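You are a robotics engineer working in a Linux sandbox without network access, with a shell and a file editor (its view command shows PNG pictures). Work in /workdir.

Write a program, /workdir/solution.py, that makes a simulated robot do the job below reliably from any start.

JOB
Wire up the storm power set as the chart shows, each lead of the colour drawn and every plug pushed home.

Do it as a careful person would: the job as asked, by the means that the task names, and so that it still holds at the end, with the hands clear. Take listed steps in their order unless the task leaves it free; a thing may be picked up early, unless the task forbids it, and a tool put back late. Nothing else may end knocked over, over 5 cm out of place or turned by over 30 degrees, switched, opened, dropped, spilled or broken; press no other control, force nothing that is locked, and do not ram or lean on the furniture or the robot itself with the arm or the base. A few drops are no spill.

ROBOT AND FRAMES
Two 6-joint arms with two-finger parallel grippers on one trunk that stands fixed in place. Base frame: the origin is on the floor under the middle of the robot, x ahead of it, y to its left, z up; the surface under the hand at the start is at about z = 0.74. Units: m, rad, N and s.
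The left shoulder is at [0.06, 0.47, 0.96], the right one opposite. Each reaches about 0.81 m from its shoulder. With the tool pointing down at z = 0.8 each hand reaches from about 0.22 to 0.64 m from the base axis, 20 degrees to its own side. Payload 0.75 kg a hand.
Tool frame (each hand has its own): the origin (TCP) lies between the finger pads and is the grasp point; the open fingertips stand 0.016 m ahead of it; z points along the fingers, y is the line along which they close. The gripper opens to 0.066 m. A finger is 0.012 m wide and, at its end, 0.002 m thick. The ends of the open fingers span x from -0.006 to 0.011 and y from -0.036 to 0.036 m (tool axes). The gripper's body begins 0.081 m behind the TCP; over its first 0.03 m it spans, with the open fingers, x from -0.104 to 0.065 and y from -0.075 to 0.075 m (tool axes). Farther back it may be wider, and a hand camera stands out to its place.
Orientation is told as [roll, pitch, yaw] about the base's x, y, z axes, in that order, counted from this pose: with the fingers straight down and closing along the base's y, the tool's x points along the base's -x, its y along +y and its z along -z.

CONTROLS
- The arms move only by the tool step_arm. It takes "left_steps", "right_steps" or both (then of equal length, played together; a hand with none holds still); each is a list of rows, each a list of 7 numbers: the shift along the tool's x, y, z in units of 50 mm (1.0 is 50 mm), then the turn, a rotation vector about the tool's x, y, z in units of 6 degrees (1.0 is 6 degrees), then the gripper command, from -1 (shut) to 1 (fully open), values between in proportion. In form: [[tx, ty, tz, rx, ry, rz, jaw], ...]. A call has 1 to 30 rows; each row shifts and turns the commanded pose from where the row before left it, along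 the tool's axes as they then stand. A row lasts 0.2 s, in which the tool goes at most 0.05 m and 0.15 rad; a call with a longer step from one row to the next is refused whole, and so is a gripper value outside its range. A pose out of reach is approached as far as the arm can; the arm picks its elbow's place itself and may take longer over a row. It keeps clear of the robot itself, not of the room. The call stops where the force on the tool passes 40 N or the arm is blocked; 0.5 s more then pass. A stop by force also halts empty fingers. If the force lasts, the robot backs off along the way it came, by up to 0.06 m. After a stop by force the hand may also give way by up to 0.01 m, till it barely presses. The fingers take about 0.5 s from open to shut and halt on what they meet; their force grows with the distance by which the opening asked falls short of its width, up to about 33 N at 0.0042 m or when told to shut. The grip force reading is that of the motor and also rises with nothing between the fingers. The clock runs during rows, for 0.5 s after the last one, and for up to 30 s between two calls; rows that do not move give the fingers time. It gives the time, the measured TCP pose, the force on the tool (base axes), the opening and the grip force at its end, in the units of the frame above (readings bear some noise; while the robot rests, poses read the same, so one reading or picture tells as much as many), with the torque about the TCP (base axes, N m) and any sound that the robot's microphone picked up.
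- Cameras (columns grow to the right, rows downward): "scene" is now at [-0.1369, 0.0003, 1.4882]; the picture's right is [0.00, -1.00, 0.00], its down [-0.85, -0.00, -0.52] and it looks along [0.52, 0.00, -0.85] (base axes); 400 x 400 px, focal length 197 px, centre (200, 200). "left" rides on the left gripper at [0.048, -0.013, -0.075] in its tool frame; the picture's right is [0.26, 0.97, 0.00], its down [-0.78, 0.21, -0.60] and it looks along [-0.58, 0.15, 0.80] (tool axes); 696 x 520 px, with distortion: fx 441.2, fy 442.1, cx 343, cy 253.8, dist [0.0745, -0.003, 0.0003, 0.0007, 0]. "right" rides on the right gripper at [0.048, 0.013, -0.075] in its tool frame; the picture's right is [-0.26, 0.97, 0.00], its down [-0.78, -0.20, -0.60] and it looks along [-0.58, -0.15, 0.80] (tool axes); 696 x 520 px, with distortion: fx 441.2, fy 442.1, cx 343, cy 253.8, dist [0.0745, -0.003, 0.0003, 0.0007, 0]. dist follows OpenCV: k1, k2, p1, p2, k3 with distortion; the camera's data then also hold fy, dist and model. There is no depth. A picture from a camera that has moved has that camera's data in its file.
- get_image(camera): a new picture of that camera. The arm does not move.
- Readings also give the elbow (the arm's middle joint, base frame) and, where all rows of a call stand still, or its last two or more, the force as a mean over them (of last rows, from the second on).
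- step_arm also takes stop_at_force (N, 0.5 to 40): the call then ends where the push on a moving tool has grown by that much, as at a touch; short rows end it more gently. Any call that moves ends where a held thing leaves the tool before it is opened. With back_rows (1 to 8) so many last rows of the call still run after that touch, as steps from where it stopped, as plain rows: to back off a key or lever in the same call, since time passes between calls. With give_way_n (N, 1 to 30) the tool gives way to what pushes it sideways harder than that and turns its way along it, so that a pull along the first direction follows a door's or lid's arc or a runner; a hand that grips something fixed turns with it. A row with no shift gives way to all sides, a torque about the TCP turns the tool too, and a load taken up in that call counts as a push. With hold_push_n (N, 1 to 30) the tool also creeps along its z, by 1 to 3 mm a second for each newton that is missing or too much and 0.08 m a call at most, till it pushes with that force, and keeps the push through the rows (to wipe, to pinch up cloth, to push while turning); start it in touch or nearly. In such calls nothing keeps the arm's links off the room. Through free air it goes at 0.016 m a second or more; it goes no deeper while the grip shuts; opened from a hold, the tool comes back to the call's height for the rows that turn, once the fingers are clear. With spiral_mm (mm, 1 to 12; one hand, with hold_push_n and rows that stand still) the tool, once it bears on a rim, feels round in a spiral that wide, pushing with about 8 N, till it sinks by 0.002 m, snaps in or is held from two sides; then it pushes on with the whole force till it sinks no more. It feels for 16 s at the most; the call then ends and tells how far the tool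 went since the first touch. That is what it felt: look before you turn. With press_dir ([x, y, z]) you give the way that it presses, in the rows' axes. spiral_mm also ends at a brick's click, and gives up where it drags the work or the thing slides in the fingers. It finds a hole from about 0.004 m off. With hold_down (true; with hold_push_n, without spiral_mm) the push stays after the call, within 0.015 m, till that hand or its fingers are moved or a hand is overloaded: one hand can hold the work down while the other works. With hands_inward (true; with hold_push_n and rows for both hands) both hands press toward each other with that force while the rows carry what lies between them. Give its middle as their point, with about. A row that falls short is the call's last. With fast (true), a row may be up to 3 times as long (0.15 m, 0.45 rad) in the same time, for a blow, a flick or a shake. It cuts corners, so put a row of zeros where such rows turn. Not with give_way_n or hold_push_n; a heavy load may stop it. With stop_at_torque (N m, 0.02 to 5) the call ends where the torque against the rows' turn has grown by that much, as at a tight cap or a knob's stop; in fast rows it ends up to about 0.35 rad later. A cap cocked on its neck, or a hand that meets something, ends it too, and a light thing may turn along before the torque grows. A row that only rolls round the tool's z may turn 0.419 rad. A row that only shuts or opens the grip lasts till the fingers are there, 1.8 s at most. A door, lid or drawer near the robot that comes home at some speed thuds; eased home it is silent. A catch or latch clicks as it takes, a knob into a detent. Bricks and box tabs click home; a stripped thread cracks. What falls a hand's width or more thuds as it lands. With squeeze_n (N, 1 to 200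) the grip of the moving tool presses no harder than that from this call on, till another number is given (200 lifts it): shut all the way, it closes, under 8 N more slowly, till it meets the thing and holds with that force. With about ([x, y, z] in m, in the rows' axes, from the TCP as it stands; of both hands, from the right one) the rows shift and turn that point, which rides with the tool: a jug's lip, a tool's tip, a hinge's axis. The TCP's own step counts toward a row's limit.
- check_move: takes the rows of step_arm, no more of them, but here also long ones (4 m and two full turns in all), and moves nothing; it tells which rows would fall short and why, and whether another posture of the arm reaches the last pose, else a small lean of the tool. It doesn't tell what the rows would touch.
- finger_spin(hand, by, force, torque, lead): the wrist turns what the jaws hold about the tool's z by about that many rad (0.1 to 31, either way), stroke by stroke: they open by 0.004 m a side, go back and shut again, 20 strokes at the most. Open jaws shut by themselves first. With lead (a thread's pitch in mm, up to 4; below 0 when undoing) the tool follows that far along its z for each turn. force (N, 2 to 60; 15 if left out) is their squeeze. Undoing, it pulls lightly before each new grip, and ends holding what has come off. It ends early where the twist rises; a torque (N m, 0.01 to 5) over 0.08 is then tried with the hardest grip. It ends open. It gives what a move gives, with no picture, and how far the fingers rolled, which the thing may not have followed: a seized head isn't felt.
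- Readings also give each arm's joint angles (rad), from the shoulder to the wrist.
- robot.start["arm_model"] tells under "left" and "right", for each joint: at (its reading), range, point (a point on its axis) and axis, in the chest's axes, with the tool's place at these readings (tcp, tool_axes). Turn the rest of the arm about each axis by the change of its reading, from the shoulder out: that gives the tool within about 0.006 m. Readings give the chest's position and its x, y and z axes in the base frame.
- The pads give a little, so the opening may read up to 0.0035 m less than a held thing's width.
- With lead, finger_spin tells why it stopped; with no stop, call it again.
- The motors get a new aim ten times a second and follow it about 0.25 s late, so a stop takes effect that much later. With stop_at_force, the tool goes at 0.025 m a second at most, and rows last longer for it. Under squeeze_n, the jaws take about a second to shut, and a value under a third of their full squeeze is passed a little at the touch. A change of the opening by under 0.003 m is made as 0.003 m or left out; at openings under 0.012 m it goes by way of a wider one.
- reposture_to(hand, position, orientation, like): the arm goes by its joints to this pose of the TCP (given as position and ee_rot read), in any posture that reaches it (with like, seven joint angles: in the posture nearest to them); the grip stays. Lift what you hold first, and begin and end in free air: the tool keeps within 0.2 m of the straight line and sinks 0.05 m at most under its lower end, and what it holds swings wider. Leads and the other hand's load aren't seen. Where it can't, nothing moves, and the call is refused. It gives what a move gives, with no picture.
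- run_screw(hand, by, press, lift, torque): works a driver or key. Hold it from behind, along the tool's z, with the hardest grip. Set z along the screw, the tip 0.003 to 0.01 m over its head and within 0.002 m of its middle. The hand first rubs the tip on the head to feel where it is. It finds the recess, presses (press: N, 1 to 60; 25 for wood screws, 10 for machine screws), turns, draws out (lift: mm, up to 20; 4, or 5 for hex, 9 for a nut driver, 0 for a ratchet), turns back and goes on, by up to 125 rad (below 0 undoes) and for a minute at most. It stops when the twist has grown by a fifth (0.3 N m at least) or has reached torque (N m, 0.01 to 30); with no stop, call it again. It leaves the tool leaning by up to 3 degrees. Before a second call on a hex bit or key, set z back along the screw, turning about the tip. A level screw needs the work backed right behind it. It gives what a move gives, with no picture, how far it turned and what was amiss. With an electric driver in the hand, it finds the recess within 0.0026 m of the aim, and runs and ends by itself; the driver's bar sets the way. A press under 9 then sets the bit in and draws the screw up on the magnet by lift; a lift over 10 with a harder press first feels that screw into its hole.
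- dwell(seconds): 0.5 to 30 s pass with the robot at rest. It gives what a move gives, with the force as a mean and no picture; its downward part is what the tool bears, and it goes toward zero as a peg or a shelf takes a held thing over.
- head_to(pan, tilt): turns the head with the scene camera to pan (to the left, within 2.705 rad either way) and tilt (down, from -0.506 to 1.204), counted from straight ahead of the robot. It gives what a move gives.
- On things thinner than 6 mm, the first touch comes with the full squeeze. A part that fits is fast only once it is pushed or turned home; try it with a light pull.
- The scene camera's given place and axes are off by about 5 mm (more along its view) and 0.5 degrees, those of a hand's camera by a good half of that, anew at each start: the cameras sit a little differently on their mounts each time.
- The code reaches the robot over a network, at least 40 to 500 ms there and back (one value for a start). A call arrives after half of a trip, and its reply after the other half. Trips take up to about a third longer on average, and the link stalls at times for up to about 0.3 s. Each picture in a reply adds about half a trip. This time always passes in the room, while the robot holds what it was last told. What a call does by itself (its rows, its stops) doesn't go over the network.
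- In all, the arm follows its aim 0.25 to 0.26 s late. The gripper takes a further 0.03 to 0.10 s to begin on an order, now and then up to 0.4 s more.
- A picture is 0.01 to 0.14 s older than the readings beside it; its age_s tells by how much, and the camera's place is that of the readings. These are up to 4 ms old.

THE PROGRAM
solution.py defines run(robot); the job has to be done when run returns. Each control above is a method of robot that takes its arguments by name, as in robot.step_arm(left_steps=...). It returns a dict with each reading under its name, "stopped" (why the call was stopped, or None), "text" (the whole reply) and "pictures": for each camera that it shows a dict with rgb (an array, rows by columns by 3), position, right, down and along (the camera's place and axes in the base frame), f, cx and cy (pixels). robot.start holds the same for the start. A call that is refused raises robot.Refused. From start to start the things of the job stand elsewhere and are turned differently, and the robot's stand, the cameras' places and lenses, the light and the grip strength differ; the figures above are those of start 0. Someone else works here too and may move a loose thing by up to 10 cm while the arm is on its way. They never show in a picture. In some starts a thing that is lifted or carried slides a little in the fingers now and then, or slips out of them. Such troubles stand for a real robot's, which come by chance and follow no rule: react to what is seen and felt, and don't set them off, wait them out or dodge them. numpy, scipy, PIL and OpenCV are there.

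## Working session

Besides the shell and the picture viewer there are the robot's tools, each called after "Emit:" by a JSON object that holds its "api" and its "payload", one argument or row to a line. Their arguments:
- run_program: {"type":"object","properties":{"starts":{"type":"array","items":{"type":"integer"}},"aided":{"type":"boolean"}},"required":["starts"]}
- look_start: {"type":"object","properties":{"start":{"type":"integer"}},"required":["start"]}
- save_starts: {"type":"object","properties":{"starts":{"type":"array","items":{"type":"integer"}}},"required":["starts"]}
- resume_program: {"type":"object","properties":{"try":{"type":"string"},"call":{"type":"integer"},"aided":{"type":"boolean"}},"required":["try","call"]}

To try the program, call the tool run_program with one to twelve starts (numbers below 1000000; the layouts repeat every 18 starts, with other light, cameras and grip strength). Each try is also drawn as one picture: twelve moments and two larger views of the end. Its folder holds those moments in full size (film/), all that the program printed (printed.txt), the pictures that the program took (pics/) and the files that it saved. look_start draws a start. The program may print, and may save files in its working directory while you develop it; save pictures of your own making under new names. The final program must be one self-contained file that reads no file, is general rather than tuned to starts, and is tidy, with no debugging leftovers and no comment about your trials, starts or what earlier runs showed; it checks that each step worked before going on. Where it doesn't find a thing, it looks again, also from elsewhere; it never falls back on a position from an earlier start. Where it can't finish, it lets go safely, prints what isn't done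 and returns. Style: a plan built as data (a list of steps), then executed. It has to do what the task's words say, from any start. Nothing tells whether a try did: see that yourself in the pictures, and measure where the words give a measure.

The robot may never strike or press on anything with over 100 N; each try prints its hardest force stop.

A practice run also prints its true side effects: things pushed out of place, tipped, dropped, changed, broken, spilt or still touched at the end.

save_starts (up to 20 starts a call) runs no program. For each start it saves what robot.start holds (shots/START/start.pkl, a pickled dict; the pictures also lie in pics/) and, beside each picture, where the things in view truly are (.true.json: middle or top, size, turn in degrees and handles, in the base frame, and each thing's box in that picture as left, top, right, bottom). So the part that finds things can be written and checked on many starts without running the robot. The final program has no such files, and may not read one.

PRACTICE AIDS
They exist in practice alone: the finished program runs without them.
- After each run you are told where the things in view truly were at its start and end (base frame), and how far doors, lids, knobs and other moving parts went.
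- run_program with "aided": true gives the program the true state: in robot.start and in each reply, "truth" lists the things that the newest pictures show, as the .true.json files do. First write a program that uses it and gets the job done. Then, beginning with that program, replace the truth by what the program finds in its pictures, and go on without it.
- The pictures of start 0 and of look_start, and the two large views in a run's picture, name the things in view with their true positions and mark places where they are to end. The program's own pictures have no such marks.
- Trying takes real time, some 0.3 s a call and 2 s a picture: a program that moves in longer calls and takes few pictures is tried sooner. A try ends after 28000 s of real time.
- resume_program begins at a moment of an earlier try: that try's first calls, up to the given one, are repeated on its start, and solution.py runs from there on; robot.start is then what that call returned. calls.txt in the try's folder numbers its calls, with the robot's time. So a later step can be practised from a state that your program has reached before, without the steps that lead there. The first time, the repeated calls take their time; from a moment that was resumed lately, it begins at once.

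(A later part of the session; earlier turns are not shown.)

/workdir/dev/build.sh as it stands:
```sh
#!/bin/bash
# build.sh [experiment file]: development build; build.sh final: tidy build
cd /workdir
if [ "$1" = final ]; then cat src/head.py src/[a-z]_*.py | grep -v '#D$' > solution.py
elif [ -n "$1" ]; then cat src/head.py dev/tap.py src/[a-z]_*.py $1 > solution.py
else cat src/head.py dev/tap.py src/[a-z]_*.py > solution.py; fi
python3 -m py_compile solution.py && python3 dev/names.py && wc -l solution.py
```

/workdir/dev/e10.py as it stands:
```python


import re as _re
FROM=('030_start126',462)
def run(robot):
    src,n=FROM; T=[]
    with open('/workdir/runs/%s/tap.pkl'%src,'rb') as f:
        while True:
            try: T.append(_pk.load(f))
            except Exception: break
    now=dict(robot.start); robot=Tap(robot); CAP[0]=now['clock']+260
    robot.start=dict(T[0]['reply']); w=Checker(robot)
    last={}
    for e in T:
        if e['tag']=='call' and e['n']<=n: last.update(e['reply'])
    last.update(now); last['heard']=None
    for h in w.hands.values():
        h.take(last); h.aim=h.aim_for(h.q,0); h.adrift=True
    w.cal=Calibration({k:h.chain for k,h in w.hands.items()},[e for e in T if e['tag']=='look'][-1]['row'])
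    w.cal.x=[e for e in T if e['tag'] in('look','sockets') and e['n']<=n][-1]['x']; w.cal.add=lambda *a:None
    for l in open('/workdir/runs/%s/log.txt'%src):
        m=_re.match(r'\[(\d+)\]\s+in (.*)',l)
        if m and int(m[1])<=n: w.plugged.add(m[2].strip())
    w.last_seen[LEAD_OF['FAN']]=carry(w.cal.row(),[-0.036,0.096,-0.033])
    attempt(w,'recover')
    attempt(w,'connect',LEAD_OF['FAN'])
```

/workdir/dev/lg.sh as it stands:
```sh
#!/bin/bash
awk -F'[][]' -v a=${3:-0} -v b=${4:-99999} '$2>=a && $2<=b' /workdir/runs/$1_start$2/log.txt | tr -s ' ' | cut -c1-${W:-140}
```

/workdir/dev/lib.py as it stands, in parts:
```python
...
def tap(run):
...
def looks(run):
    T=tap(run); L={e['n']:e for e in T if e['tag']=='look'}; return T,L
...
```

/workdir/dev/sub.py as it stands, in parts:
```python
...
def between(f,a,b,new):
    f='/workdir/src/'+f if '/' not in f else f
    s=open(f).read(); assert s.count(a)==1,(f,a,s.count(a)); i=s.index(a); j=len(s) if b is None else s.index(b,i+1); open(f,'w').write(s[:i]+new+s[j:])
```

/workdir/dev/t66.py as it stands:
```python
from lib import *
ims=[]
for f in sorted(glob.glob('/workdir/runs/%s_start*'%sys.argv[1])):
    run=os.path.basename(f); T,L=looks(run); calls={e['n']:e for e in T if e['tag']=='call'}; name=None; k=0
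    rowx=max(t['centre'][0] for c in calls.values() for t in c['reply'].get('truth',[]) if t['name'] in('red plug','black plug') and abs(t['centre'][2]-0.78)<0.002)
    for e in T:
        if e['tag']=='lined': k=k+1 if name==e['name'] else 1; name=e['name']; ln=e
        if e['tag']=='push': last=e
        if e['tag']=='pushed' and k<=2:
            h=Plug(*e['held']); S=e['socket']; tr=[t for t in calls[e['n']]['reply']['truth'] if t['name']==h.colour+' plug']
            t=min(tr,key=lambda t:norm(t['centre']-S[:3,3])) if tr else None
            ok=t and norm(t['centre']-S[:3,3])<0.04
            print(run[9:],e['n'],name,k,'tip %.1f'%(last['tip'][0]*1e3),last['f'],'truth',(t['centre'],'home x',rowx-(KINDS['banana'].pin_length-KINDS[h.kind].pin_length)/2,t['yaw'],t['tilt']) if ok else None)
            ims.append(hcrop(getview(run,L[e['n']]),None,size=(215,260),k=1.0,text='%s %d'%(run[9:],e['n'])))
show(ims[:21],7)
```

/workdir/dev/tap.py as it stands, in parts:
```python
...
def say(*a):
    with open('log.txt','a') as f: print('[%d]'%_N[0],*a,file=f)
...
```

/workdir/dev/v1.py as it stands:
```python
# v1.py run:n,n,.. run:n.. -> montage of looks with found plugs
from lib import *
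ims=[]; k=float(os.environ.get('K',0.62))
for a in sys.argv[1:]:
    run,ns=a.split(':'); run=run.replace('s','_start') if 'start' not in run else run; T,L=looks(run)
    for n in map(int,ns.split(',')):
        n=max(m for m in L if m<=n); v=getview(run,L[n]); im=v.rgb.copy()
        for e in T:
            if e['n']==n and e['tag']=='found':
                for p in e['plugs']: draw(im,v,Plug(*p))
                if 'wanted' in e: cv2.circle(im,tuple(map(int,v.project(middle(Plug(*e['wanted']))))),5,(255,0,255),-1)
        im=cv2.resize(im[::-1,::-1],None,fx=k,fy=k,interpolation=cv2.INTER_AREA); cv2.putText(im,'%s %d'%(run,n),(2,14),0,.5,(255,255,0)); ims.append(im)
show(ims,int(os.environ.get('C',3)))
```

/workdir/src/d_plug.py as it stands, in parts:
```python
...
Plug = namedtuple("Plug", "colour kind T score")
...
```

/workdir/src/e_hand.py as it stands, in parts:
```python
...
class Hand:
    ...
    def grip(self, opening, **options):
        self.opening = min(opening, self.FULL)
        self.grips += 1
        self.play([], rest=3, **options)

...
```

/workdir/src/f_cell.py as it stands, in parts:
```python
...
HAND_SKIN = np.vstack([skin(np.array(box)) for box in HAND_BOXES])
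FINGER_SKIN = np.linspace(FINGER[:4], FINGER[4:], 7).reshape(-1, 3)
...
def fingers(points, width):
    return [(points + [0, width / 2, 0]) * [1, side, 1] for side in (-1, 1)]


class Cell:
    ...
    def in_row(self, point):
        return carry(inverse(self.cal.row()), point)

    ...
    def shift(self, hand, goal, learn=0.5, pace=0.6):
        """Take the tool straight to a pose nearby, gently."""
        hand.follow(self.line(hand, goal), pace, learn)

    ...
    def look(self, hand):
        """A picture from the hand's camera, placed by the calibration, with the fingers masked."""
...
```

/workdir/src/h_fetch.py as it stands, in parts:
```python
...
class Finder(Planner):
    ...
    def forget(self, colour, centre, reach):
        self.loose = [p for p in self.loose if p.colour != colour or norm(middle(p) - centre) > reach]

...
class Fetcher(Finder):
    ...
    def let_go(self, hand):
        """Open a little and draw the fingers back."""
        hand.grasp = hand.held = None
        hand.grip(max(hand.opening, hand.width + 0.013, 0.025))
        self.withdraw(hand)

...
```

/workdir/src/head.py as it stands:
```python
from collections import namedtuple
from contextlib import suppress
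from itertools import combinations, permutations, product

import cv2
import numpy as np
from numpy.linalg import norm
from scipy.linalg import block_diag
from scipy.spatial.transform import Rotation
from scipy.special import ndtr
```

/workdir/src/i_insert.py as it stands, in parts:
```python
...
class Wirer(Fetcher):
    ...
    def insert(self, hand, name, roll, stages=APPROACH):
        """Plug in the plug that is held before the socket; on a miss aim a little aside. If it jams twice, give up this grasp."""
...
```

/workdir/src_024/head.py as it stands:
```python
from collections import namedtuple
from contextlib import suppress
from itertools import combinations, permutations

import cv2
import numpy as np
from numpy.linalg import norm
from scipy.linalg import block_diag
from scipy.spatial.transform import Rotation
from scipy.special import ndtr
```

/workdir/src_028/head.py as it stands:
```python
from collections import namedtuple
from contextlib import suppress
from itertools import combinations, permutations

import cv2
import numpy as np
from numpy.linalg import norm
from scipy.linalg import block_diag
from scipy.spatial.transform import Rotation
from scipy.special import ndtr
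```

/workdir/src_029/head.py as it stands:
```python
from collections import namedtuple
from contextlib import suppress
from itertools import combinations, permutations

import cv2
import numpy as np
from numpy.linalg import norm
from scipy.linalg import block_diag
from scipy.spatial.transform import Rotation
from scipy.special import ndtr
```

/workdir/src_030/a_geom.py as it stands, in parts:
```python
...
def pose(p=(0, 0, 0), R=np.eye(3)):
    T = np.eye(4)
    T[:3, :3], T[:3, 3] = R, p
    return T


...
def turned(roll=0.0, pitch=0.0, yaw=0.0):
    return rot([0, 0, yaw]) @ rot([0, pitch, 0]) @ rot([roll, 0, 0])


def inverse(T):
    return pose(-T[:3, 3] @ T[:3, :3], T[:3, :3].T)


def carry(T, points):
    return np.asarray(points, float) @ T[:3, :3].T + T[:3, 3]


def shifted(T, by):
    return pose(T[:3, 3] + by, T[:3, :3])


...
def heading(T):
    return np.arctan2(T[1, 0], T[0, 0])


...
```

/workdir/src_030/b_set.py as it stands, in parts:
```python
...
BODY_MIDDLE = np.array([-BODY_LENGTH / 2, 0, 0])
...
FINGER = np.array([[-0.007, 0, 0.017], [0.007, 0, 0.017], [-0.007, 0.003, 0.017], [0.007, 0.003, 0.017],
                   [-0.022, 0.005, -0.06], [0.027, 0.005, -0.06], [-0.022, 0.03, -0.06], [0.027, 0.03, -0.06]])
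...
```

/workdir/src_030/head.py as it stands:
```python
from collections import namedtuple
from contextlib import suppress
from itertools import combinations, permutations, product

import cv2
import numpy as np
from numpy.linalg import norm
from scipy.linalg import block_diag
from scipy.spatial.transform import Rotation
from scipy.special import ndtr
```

View /workdir/v/a.png

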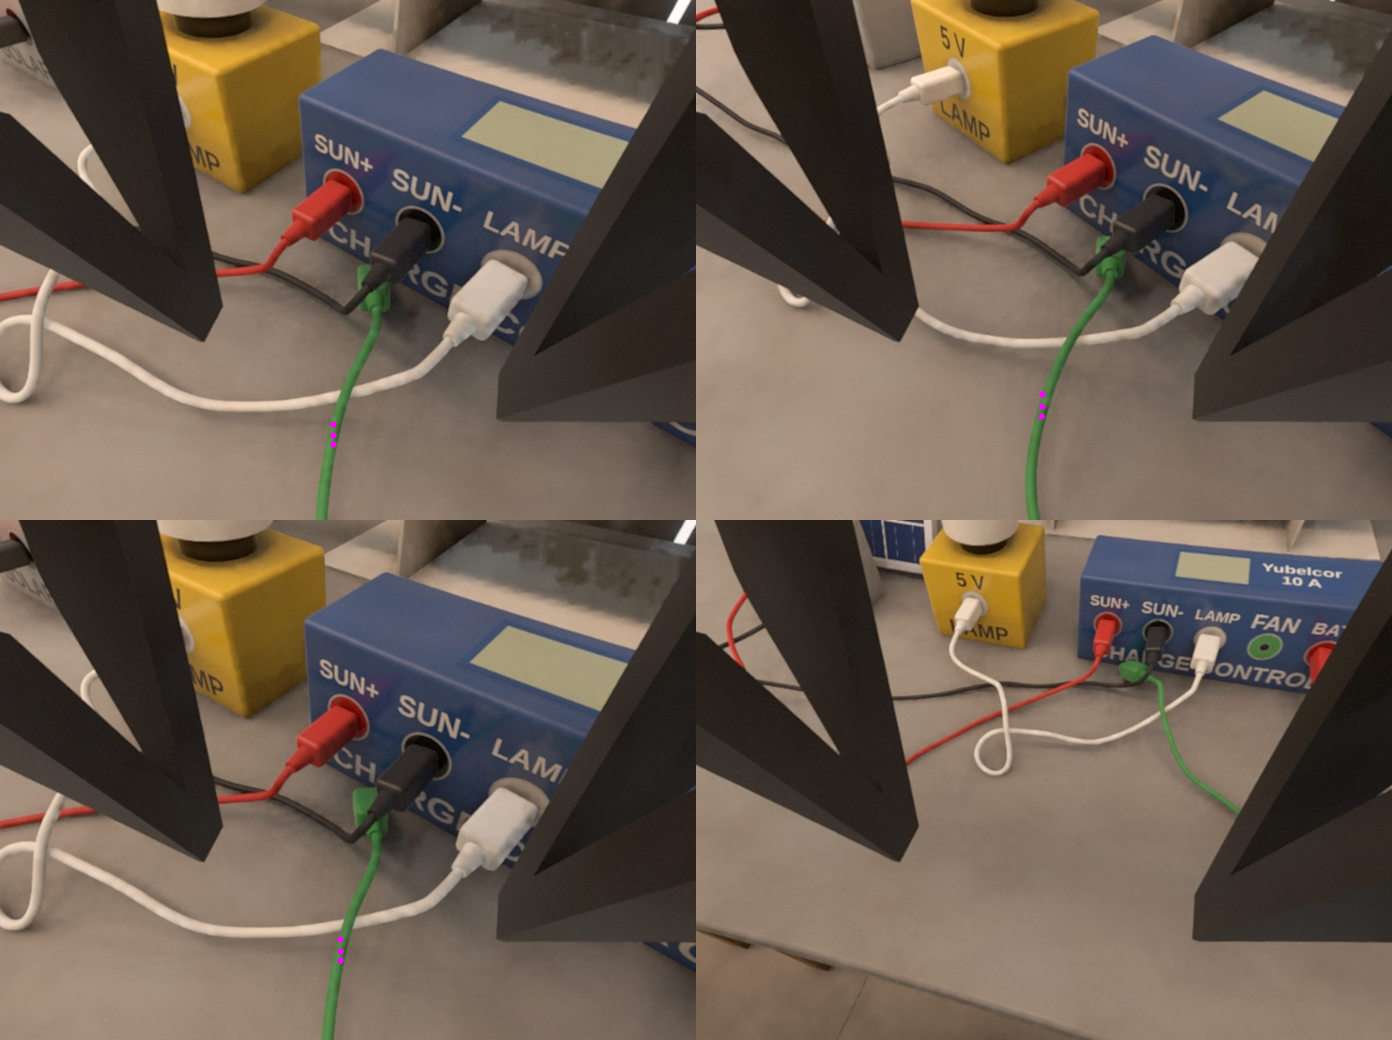

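```bash
cd /workdir; python3 - <<'E'
import sys; sys.path.insert(0,'dev')
from sub import *
between('h_fetch.py','''        hand.grip(0.001, squeeze_n=7)''','''    @staticmethod
    def check_grip''','''        hand.grip(0.0028, squeeze_n=10)
        say("  cord", len(pieces), self.in_row(carry(T, BODY_MIDDLE)) * 1e3, np.degrees(heading(T)).round(), "%.1f" % (hand.width * 1e3), hand.reply[hand.name + "_finger_force"])  #D
        self.forget(lead.colour, point, 0.1)
        self.last_seen[lead] = point + pull
        for by in (0, pull):
            self.shift(hand, shifted(goal, by + np.array([0, 0, 0.008])), 0, pace=0.25)
        say("  tugged %.1f" % (hand.width * 1e3), hand.force)  #D
        self.look(hand)  #D
        self.let_go(hand)

''')
E
sed -i 's/+260/+200/' dev/e10.py; dev/build.sh dev/e10.py
```

```text
1959 solution.py
```

Emit:
{"api": "resume_program", "payload": {
  "try": "030_start126",
  "call": 462,
  "aided": true
}}

```text
start 126: the program ran to its end; ended at 998 s after 96 calls; force stops 0; side effects: none; picture: runs/032_start126/film.png
truly, at the start (base frame, m): red lead middle [0.294, 0.379, 0.742]; red plug middle [0.364, 0.258, 0.746], turned -160.0 degrees; red plug middle [0.319, 0.241, 0.746], turned -160.0 degrees; green lead middle [0.433, -0.106, 0.746]; green plug middle [0.434, 0.009, 0.746], turned -13.0 degrees; black lead middle [0.476, 0.289, 0.742]; black plug middle [0.473, 0.145, 0.746], turned 159.0 degrees; black plug middle [0.428, 0.163, 0.746], turned 159.0 degrees; red lead middle [0.52, -0.404, 0.742]; red plug middle [0.479, -0.284, 0.746], turned 30.0 degrees; red plug middle [0.521, -0.26, 0.746], turned 30.0 degrees; white lead middle [0.4, -0.034, 0.742]; white plug middle [0.463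, -0.133, 0.746], turned -159.0 degrees; white plug middle [0.418, -0.15, 0.746], turned -159.0 degrees; black lead middle [0.352, -0.366, 0.742]; black plug middle [0.303, -0.234, 0.746], turned 11.0 degrees
truly, at the end (base frame, m): red lead middle [0.435, 0.258, 0.757]; red plug middle [0.534, 0.405, 0.78], turned -90.0 degrees; red plug middle [0.533, 0.1, 0.78], turned -89.0 degrees; green lead middle [0.434, -0.096, 0.758]; green plug middle [0.53, -0.02, 0.781], turned -90.0 degrees; black lead middle [0.47, 0.247, 0.758]; black plug middle [0.534, 0.365, 0.78], turned -90.0 degrees; black plug middle [0.534, 0.06, 0.78], turned -89.0 degrees; red lead middle [0.45, -0.21, 0.76]; red plug middle [0.534, -0.06, 0.78], turned -90.0 degrees; white lead middle [0.453, 0.13, 0.764]; white plug middle [0.53, 0.215, 0.78], turned -90.0 degrees; white plug middle [0.529, 0.021, 0.778], turned -93.0 degrees; black lead middle [0.352, -0.366, 0.742]; wiring chart middle [0.835, 0.077, 0.918], turned -88.0 degrees
```

```bash
cd /workdir; dev/lg.sh 032 126; cd dev; rm -f ../v/a.png; python3 - <<'E'
from lib import *
T,L=looks('032_start126'); print(sorted(L))
E
python3 v1.py 032s126:43,47,50,54,58,66
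```

```text
[0] ##### recover () 819.5
[2] ##### connect (Lead(colour='green', ends=('FAN', 'fan'), side=0),) 821.3
[4] search ('FAN', 'fan') 0 0 []
[6] search ('FAN', 'fan') 0 0.15 []
[9] search ('FAN', 'fan') 0 -0.15 []
[12] search ('FAN', 'fan') 0 0.3 []
[15] search ('FAN', 'fan') 0 -0.3 []
[18] search ('FAN', 'fan') 0.7 0 []
[20] search ('FAN', 'fan') 0.7 0.15 []
[23] search ('FAN', 'fan') 0.7 -0.15 ['0.62']
[23] choose [('0.62 4.0', 'barrel', array([-8., 76.]), 'FAN')]
[23] ===== FAN
[23] TROUBLE the green plug is hemmed in
[31] tug left [ -8.3 75.51 -33.34] [-69.3 40.51 -33.5 ] 23.0 [-77.94 -45. 0. ]
[39] lower [-0.39 -0.15 2.38] [-9.5 10.4 4.8]
[40] cord 3 [-79.3 42.51 -33.5 ] 23.0 2.9 0.1
[42] tugged 3.1 [ 7.7 -10.8 -2.8]
[47] search ('FAN', 'fan') 0 0 ['0.86']
[47] choose [('0.86 0.5', 'barrel', array([-69., 67.]), 'FAN')]
[47] ===== FAN
[50] near right [0.57 0. 0. ] barrel 0.78 moved 5 turn 0.08 [-73. 69.42 -30.64] 65.0
[50] crowded False 0 0.0 0.0
[55] lower [0.75 1.34 3.77] [-6.5 -8.9 4.1]
[55] down [ 0.75 1.34 3.77 -3.36 -1.13 1.01] [-6.5 -8.9 4.1]
[56] gentle 12.5 9.8
[57] width 12.0 ['barrel'] 30.3
[59] held 0.39 [-4.2 -0.41 -6.81] [ 0.02 14.52 -0.52] w 12.0
[59] TROUBLE the green plug doesn't sit well in the fingers
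[59] lay down [-110. 40. -33.5] 65.0 (0.57, 0, 0.0)
[64] lower [1.02 0.46 3.19] [-4.8 -6.7 4.6]
[66] choose [('0.80 0.2', 'barrel', array([-110., 40.]), 'FAN')]
[66] ===== FAN
[68] near right [0.35 0. 0. ] barrel 0.88 moved 5 turn 0.10 [-109.3 35.02 -31.4 ] 71.0
[68] crowded False 0 0.0 0.0
[73] lower [ 0.72 -0.15 1.1 ] [-5.7 -8.5 2.2]
[73] down [ 0.72 -0.15 1.1 0.24 -1.29 1.57] [-5.7 -8.5 2.2]
[74] gentle 12.5 10.3
[75] width 12.0 ['barrel'] 29.7
[77] held 0.67 [-2.49 -0.2 -0.87] [ 0.08 0.24 -0.02] w 12.0
[77] for FAN cost 0.22 roll 0.15
[79] at -42.0 [-42.75 0.01 -1.52] [-6.2 -6.8 1.5]
[81] held 0.69 [ 1.3 0.3 -1.13] [-0.4 -0.93 -0.55] w 12.0
[81] socket 0.17 [-0.89 -4.61 -1.03] [2.61 0.64 1.62]
[81] at -29.0 [-27.84 -0.05 -0.83] [-6.1 -8.9 0.8]
[83] held 0.67 [-0.04 0.15 -0.19] [-0.6 -0.59 -0.39] w 12.0
[83] socket 0.98 [ 1.5 -0.33 -1.18] [1.33 0.23 0.84]
[83] at -17.0 [-19.42 1.12 1.64] [-7.4 -8.3 0.9]
[84] at -10.0 [-11.1 -0.08 1.03] [-6.7 -7.9 0.5]
[85] at -4.0 [-3.72 0.32 0.57] [-8.4 -8.9 0.9]
[85] enter [-3.72 0.33 0.02] [0. 0.]
[86] push 2 [ 0.58 -0.13 0.03] [-0.19 0.25 0.13] [-10.88 -10.34 1.34] False
[87] push 2 [ 1.87 -0.33 -0.07] [-0.25 0.31 0.02] [-13.32 -12.28 2.42] False
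[88] push 2 [ 2.1 -0.31 -0.11] [-0.29 0.42 0.12] [-14.08 -11.86 2.59] False
[89] push 5 [ 2.94 -0.45 0.06] [-0.08 0.34 -0.09] [-10.67 -5.67 2.44] False
[90] push 8 [ 3.63 -0.64 -0.04] [-0.18 0.14 0.07] [-16.71 -9.2 1.61] False
[91] push 11 [ 4.84 -0.19 -0.16] [-0.07 0.35 -0. ] [-22.4 -12.49 2.75] False
[92] push 10 [ 5.22 -0.1 -0.2 ] [ 0.12 0.21 -0.33] [-10.08 2.24 5.16] False
[93] push 15 [ 8.87 -0.21 0.16] [ 0.07 -0.24 0.39] [-17.79 -4.74 -1.15] True
[96] in FAN
[4, 6, 9, 12, 15, 18, 20, 23, 26, 28, 31, 34, 43, 47, 50, 59, 68, 77, 81, 83]
```

View /workdir/v/a.png

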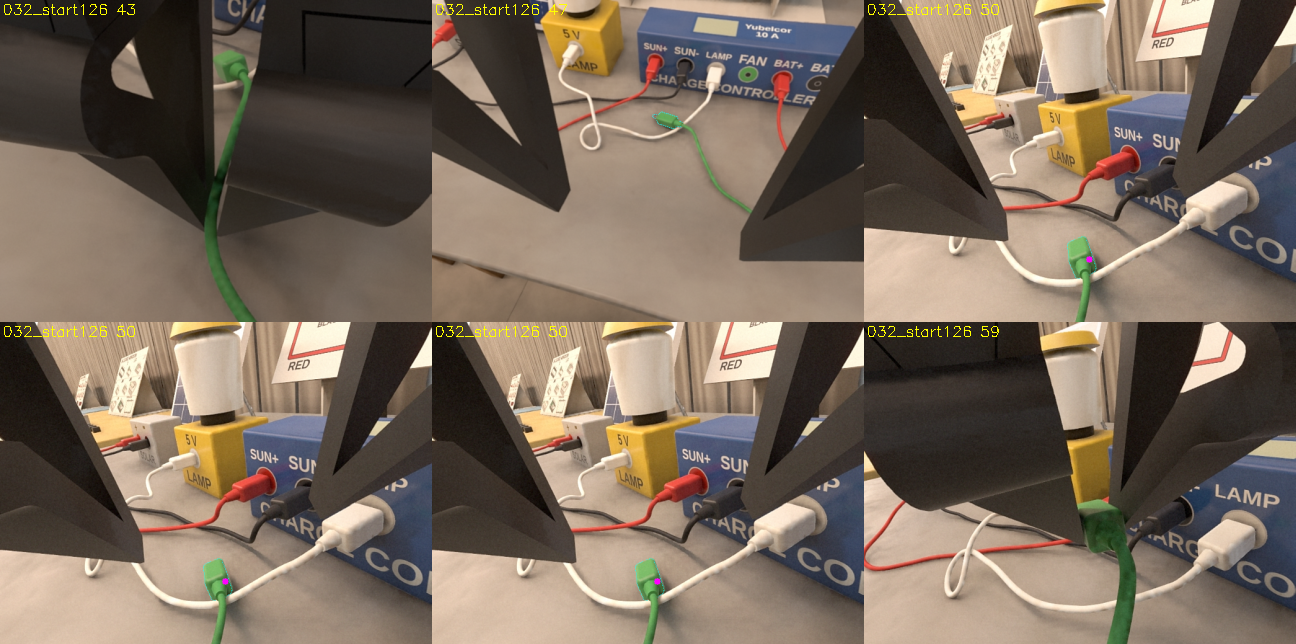

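```bash
cd /workdir; sed -i 's/hand.grip(0.0028, squeeze_n=10)/hand.grip(0.002, squeeze_n=10)/' src/h_fetch.py; dev/lg.sh 030 134 162 250; cd dev; python3 t66.py 030 | head -60
```

```text
[162] near right [0.27 0. 0. ] banana 0.94 moved 2 turn 0.00 [ -63.13 -215.68 -32.69] 58.0
[162] landings [(-24, 245), (-16, 172), (-8, 79), (0, 19), (8, 13), (16, 24)]
[162] crowded True 0.008 19.0 0.0
[168] lower [-0.41 0.12 2.59] [-6.4 -5.4 7.4]
[170] down [ 1.08 4.52 2.63 3.16 -11.3 -1.71] [ 5.5 5.4 -0.4]
[171] gentle 12.4 8.5
[172] width 11.9 ['banana'] 26.6
[174] held 0.74 [-4.29 1.63 -1.65] [ 0.21 1.02 -0.34] w 11.9
[174] for battery + cost 0.26 roll 0.00
[176] at -42.0 [-39.64 0.05 2.12] [-3.7 -1.1 2.7]
[178] held 0.82 [-1.41 0.19 1.64] [-0.08 -3.37 -0.04] w 11.9
[178] socket 0.97 [0.58 0.36 0.73] [0.28 0.05 0.15]
[178] at -29.0 [-31.73 -0.06 2. ] [-4.1 -0.3 1.5]
[180] held 0.78 [ 0.1 -0.19 -0.08] [-0.03 -0.12 -0.17] w 11.9
[180] socket 0.95 [-0.04 0.16 0.1 ] [0.31 0.06 0.21]
[180] at -17.0 [-16.91 -0.56 0.72] [-4.5 0.2 1.3]
[181] at -10.0 [-10.54 -0.15 0.1 ] [-4.6 -0.7 1.1]
[182] at -4.0 [-3.55 -0.43 0.84] [-4.8 -0.6 1.7]
[182] enter [-3.55 -0.43 0.34] [0. 0.]
[183] push 2 [ 0.92 -0.01 1.22] [-0.28 0.05 0.09] [-5.16 -0.28 1.14] False
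[184] push 2 [2.47 0.1 0.23] [-0.28 0.28 0.26] [-5.89 0.63 1.02] False
[185] push 2 [3.67 0.09 0.21] [-0.28 0.34 0.2 ] [-7.55 0.28 1.73] False
[186] push 2 [5.41 0.48 0.22] [-0.28 0.56 0.15] [-12.17 -0.46 5.83] False
[187] push 2 [8.16 0.3 0.02] [-0.28 0.4 0.15] [-7.71 0.08 2.51] False
[188] push 10 [10.87 -0. 0.25] [-0.18 0.34 0.23] [-15.23 0.99 3.12] False
[189] push 15 [11.45 0.06 0.4 ] [-0.1 0.46 -0.09] [-19.79 -0.54 1.18] False
[190] push 19 [13.31 0.11 0.34] [0.01 0.17 0.33] [-18.55 0.03 -0.36] False
[191] push 23 [13.63 -0.07 0.25] [-0.03 0.18 0.21] [-31.74 -1.04 -0.17] False
[192] push 26 [13.59 -0.01 0.1 ] [-0.04 0.29 0.32] [-37.01 -2.19 0.12] False
[194] MISSED battery +
[197] held 0.80 [-0.18 0.06 -0.22] [ 0. 0.15 -0.16] w 11.9
[197] socket 0.94 [0.32 0.58 0.95] [0.29 0.06 0.2 ]
[197] at -17.0 [-17.25 -0.6 -0.99] [-4.6 -1. 2. ]
[198] at -10.0 [-10.57 -0.75 0.62] [-5.3 -0.3 1.1]
[199] at -4.0 [-3.4 -0.14 2.12] [-4.6 -1.3 1.2]
[199] enter [-3.4 -0.14 0.42] [0. 0.]
[200] push 2 [ 0.45 -0.19 -0.01] [-0.11 -0.07 -0.34] [-5.7 -0.11 1.2 ] False
[201] push 2 [ 1.82 -0.06 -1.16] [-0.17 0.1 -0.29] [-7.19 0.34 0.73] False
[202] push 2 [ 2.81 0.07 -1.26] [-0.17 0.1 -0.24] [-6.67 0.96 0.94] False
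[203] push 5 [ 3.92 0.36 -1.05] [ 0.11 0.1 -0.45] [-7.25 0.47 0.29] False
[204] push 5 [ 7.64 0.28 -1.03] [ 0.02 0.11 -0.58] [-8.83 0.01 0.89] False
[205] push 5 [ 9.67 0.22 -1.31] [-0.05 0.33 -0.37] [-11.6 -0.64 2. ] False
[206] push 10 [10.9 0.36 -0.13] [ 0.12 0.22 -0.1 ] [-14.72 -0.16 3.28] False
[207] push 15 [11.5 0.01 -0.13] [ 0.13 0.22 -0.21] [-19.04 -0.12 2.32] False
[208] push 19 [13.84 0.41 -0.04] [ 0.13 0.05 -0.04] [-18.79 -0.45 -0.42] False
[209] push 23 [14.23 0.3 -0.23] [0.04 0.04 0.23] [-31.09 -0.41 -0.2 ] False
[210] push 26 [14.19 0.31 -0.31] [0.03 0.21 0.22] [-38.33 -1.31 1.5 ] False
[212] MISSED battery +
[213] TROUBLE the plug doesn't go into battery +
[214] lay down [-110. -320. -33.5] -29.0 (0.27, 0, 0.0)
[219] lower [ 0.23 -0.13 2.23] [-5.9 -0.8 6.1]
[223] choose [('0.95 0.2', 'banana', array([-101., -184.]), 'battery +'), ('0.80 0.0', 'banana', array([-110., -320.]), 'BAT+')]
[223] ===== battery +
[225] near right [0.27 0. 0. ] banana 0.93 moved 2 turn 0.01 [-100.04 -185.28 -32.7 ] 58.0
[225] crowded False 0 0.0 0.0
[230] lower [ 0.88 -1.16 2.22] [-8.1 -8.1 12.3]
[230] down [ 0.88 -1.16 2.22 -2.99 -2.66 1.39] [-8.1 -8.1 12.3]
[231] gentle 12.4 8.7
[232] width 11.9 ['banana'] 26.3
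[234] held 0.72 [-1.18 1.3 -1.07] [-0.45 -0.25 -1.05] w 11.9
[234] for battery + cost 0.00 roll 0.00
[236] at -42.0 [-40.23 0.77 2.4 ] [-4.5 -0.7 2.2]
[238] held 0.79 [-0.86 0.29 -0.12] [-0.53 0.32 -0.69] w 11.9
[238] socket 0.98 [0.99 0.34 0.39] [0.42 0.07 0.23]
[238] at -29.0 [-30.94 -1.31 -0.34] [-5.3 -0.2 1.4]
[240] held 0.80 [-0.24 -0.53 0.25] [-0.59 -0.34 -0.76] w 11.9
[240] socket 0.96 [-0.5 0.03 0.28] [0.28 0.06 0.17]
[240] at -17.0 [-17.5 0.24 -1.01] [-4.1 -0.8 2. ]
[241] at -10.0 [-9.83 0.51 1.02] [-4.5 0.5 0.9]
[242] at -4.0 [-3.72 -0.24 1.46] [-3.6 -0.9 0.4]
[242] enter [-3.72 -0.24 0.96] [0. 0.]
[243] push 2 [ 1.23 -0.57 0.87] [-0.04 -0.23 -0.13] [-5.37 -0.59 1.18] False
[244] push 2 [3.52 0.15 0.57] [-0.13 -0.17 -0.04] [-7.16 0.05 1.99] False
[245] push 2 [7.95 0.22 0.67] [-0.14 0.05 -0.04] [-8.81 0. 4.05] False
[246] push 2 [10.13 0.12 0.41] [-0.14 0.23 0.08] [-13.87 0.24 6.87] False
[247] push 10 [11.13 -0.03 0.53] [0.03 0.24 0.02] [-16.5 0.63 4.82] False
[248] push 15 [11.93 0.12 0.13] [ 0.14 0.24 -0.12] [-20.65 0.52 3.16] False
[249] push 19 [15.73 0.12 0.67] [ 0.27 -0.16 -0.2 ] [-15.96 1.07 -2.07] True
122 494 BAT- 1 tip 11.0 [-36.74  -8.04   1.63] truth ([0.531, -0.08, 0.78], 'home x', 0.5305000000000001, -90.0, 91)
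124 334 lamp 1 tip 17.8 [-24.31   2.86  -2.13] truth ([0.526, 0.12, 0.783], 'home x', 0.531, -91.0, 126)
124 344 lamp 2 tip 18.8 [-5.67  4.71  2.16] truth ([0.524, 0.12, 0.801], 'home x', 0.531, -90.0, 118)
126 407 fan 1 tip 11.2 [-35.62  -5.04   2.91] truth ([0.521, -0.213, 0.784], 'home x', 0.531, -90.0, 90)
127 274 LAMP 1 tip 5.5 [-31.1    7.62  -1.48] truth ([0.472, 0.02, 0.781], 'home x', 0.4805, -90.0, 96)
134 194 battery + 1 tip 13.6 [-37.01  -2.19   0.12] truth ([0.481, -0.415, 0.78], 'home x', 0.484, -90.0, 90)
134 212 battery + 2 tip 14.2 [-38.33  -1.31   1.5 ] truth ([0.481, -0.415, 0.78], 'home x', 0.484, -90.0, 90)
135 504 FAN 1 tip 16.1 [-25.39  -0.02   7.15] truth ([0.533, -0.059, 0.78], 'home x', 0.534, -92.0, 90)
```

```bash
cd /workdir/dev; cat > t81.py <<'E'
from lib import *
import re
rows=[]
for d in sorted(sum([glob.glob('/workdir/runs/%s_start*'%r) for r in sys.argv[1:]],[])):
    run=os.path.basename(d); T=tap(run); log=open(d+'/log.txt').read().split('\n')
    for e in T:
        if e['tag']=='lined':
            held=Plug(*e['held']); P=carry(inverse(held.T),np.vstack(fingers(FINGER_SKIN,0.012)))
            tip=P[:,0][P[:,2]<0.01].max(); up=P[:,0][P[:,2]<0.064].max()
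            res='?'; f=0
            for l in log:
                m=re.match(r'\[(\d+)\]\s+(.*)',l)
                if m and int(m[1])>e['n']:
                    if m[2].startswith('push'): f=float(m[2].split()[1])
                    if m[2].startswith('in '): res='in'; break
                    if m[2].startswith('MISSED'): res='MISS'; break
            rows.append((tip*1e3,up*1e3,run,e['n'],e['name'],res,f))
rows.sort(reverse=True)
for r in rows[:28]: print('%.1f %.1f'%r[:2],*r[2:])
print(len(rows), np.median([r[0] for r in rows]))
E
python3 t81.py 029 030; rm -f ../v/a.png; K=1 C=2 python3 v1.py 030s134:180,194,212,240
```

```text
21.1 21.1 029_start119 363 BAT+ MISS 8.0
21.0 21.0 029_start119 372 BAT+ MISS 8.0
20.6 20.6 029_start119 354 BAT+ MISS 8.0
14.1 14.1 029_start119 341 BAT+ MISS 17.0
5.4 5.4 029_start109 562 lamp MISS 8.0
4.6 4.6 029_start112 628 battery + MISS 36.0
3.6 3.6 029_start119 329 BAT+ MISS 28.0
1.8 1.8 029_start117 309 LAMP MISS 8.0
1.0 1.0 030_start134 89 SUN- in 19.0
0.8 0.8 029_start112 608 battery + MISS 50.0
0.5 0.5 029_start117 293 LAMP MISS 8.0
0.2 0.2 029_start116 285 FAN in 23.0
-0.1 -0.1 029_start117 301 LAMP MISS 8.0
-0.1 -0.1 029_start116 276 FAN MISS 8.0
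-0.2 -0.2 029_start109 532 lamp MISS 8.0
-0.5 -0.5 029_start109 542 lamp MISS 45.0
-1.1 -1.1 030_start134 199 battery + MISS 26.0
-1.3 -1.3 030_start134 182 battery + MISS 26.0
-1.7 1.1 030_start135 314 BAT+ in 23.0
-1.8 -1.8 029_start114 353 battery - in 40.0
-1.8 -1.8 030_start130 340 fan in 15.0
-1.9 -1.9 029_start119 86 SUN- in 23.0
-1.9 -1.9 029_start117 160 solar + in 17.0
-1.9 0.8 030_start135 511 BAT+ in 19.0
-2.0 -2.0 029_start108 60 solar - in 23.0
-2.0 -2.0 030_start135 465 FAN in 15.0
-2.4 -2.4 029_start112 235 lamp MISS 8.0
-2.4 -2.4 029_start109 443 fan in 23.0
372 -6.186634985934955
```

View /workdir/v/a.png

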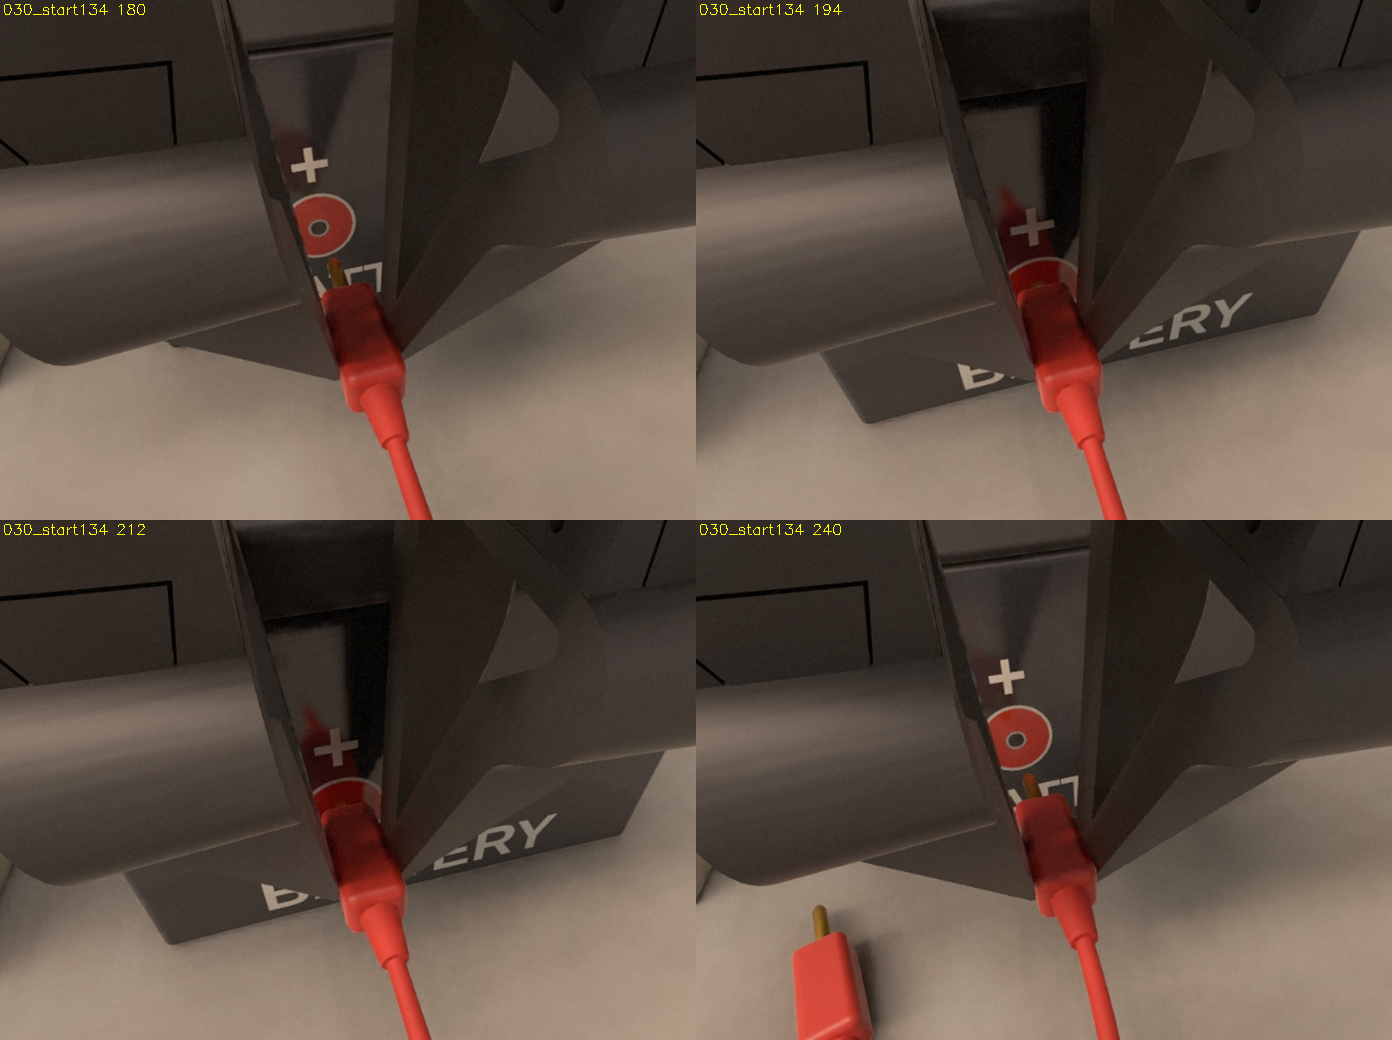

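```bash
cd /workdir/dev; cat > t82.py <<'E'
from lib import *
import re
rows=[]
for d in sorted(sum([glob.glob('/workdir/runs/%s_start*'%r) for r in sys.argv[1:]],[])):
    run=os.path.basename(d); T=tap(run); log=open(d+'/log.txt').read().split('\n')
    for e in T:
        if e['tag']=='lined' and e['name'].startswith('batt'):
            held=Plug(*e['held']); H=pose(R=turned(e['roll']))@inverse(held.T)
            F=np.linspace(FINGER[:4], FINGER[4:], 40).reshape(-1, 3)
            P=carry(H,np.vstack(fingers(F,0.012)))
            tip=P[:,0][P[:,2]<0.01].max(); up=P[:,0][(P[:,2]<0.064)&(P[:,2]>0.055)].max(); B=carry(H,HAND_SKIN)
            body=np.hypot(np.minimum(B[:,0],0),np.maximum(B[:,2]-0.064,0)).min()
            res='?'; f=0; dep=0
            for l in log:
                m=re.match(r'\[(\d+)\]\s+(.*)',l)
                if m and int(m[1])>e['n']:
                    if m[2].startswith('push'): f=float(m[2].split()[1]); dep=m[2].split('[')[1].split()[0]
                    if m[2].startswith('in '): res='in'; break
                    if m[2].startswith('MISSED'): res='MISS'; break
            rows.append((up*1e3,tip*1e3,body*1e3,np.arcsin(H[0,2]),e['roll'],run,e['n'],e['name'],res,f,dep))
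rows.sort(reverse=True)
for r in rows[:26]: print('up %.1f tip %.1f body %.1f tilt %.2f roll %.2f'%r[:5],*r[5:])
print(len(rows), np.median([r[0] for r in rows]))
E
python3 t82.py 029 030
```

```text
up -3.3 tip -1.1 body 30.9 tilt 0.23 roll 0.00 030_start134 199 battery + MISS 26.0 14.19
up -3.3 tip -1.3 body 30.8 tilt 0.23 roll 0.00 030_start134 182 battery + MISS 26.0 13.59
up -6.5 tip -5.5 body 34.5 tilt 0.21 roll 0.00 030_start135 285 battery + in 19.0 15.52
up -7.2 tip -1.8 body 32.0 tilt 0.29 roll 0.00 029_start114 353 battery - in 40.0 16.43
up -8.5 tip -7.9 body 35.2 tilt 0.20 roll 0.00 029_start117 542 battery + in 17.0 14.19
up -8.7 tip -4.5 body 32.1 tilt 0.26 roll 0.00 030_start134 242 battery + in 19.0 15.73
up -9.0 tip -8.3 body 34.6 tilt 0.20 roll 0.00 030_start126 281 battery + in 19.0 13.07
up -9.3 tip -5.0 body 31.3 tilt 0.26 roll 0.00 029_start109 385 battery - in 23.0 16.7
up -9.5 tip -5.7 body 30.0 tilt 0.25 roll 0.00 030_start127 374 battery - in 19.0 16.32
up -9.5 tip -5.2 body 29.4 tilt 0.26 roll 0.00 029_start114 290 battery + in 17.0 14.95
up -9.6 tip -8.1 body 35.3 tilt 0.22 roll 0.00 030_start123 269 battery + in 15.0 15.12
up -9.9 tip -8.2 body 34.7 tilt 0.22 roll 0.00 030_start126 273 battery + MISS 8.0 -3.87
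up -10.1 tip -6.1 body 34.5 tilt 0.26 roll 0.00 029_start113 58 battery + in 17.0 13.8
up -10.3 tip -10.7 body 35.1 tilt 0.19 roll 0.00 029_start108 509 battery + in 17.0 15.96
up -10.4 tip -6.2 body 31.8 tilt 0.26 roll 0.00 029_start113 113 battery - in 28.0 16.82
up -11.9 tip -8.3 body 41.9 tilt 0.26 roll 0.00 030_start134 516 battery - in 26.0 17.09
up -12.0 tip -6.5 body 31.6 tilt 0.28 roll 0.00 029_start111 276 battery + in 17.0 14.4
up -12.2 tip -4.1 body 34.8 tilt 0.33 roll 0.00 029_start110 295 battery - in 28.0 16.08
up -12.3 tip -6.6 body 33.4 tilt 0.29 roll 0.00 030_start123 335 battery - in 26.0 17.2
up -12.3 tip -7.0 body 32.5 tilt 0.28 roll 0.00 030_start121 279 battery + in 23.0 16.28
up -12.4 tip -4.3 body 34.3 tilt 0.33 roll 0.00 030_start125 329 battery - in 23.0 17.52
up -12.5 tip -7.6 body 31.5 tilt 0.27 roll 0.00 029_start116 172 battery + in 23.0 15.4
up -12.8 tip -5.1 body 35.2 tilt 0.32 roll 0.00 030_start122 414 battery - in 29.0 17.83
up -12.8 tip -3.7 body 35.5 tilt 0.35 roll 0.00 030_start135 367 battery - in 23.0 17.75
up -12.8 tip 4.6 body 39.6 tilt 0.51 roll 0.00 029_start112 628 battery + MISS 36.0 14.27
up -12.9 tip -3.2 body 35.0 tilt 0.36 roll 0.00 029_start118 194 battery + in 17.0 15.68
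70 -14.404584270733132
```

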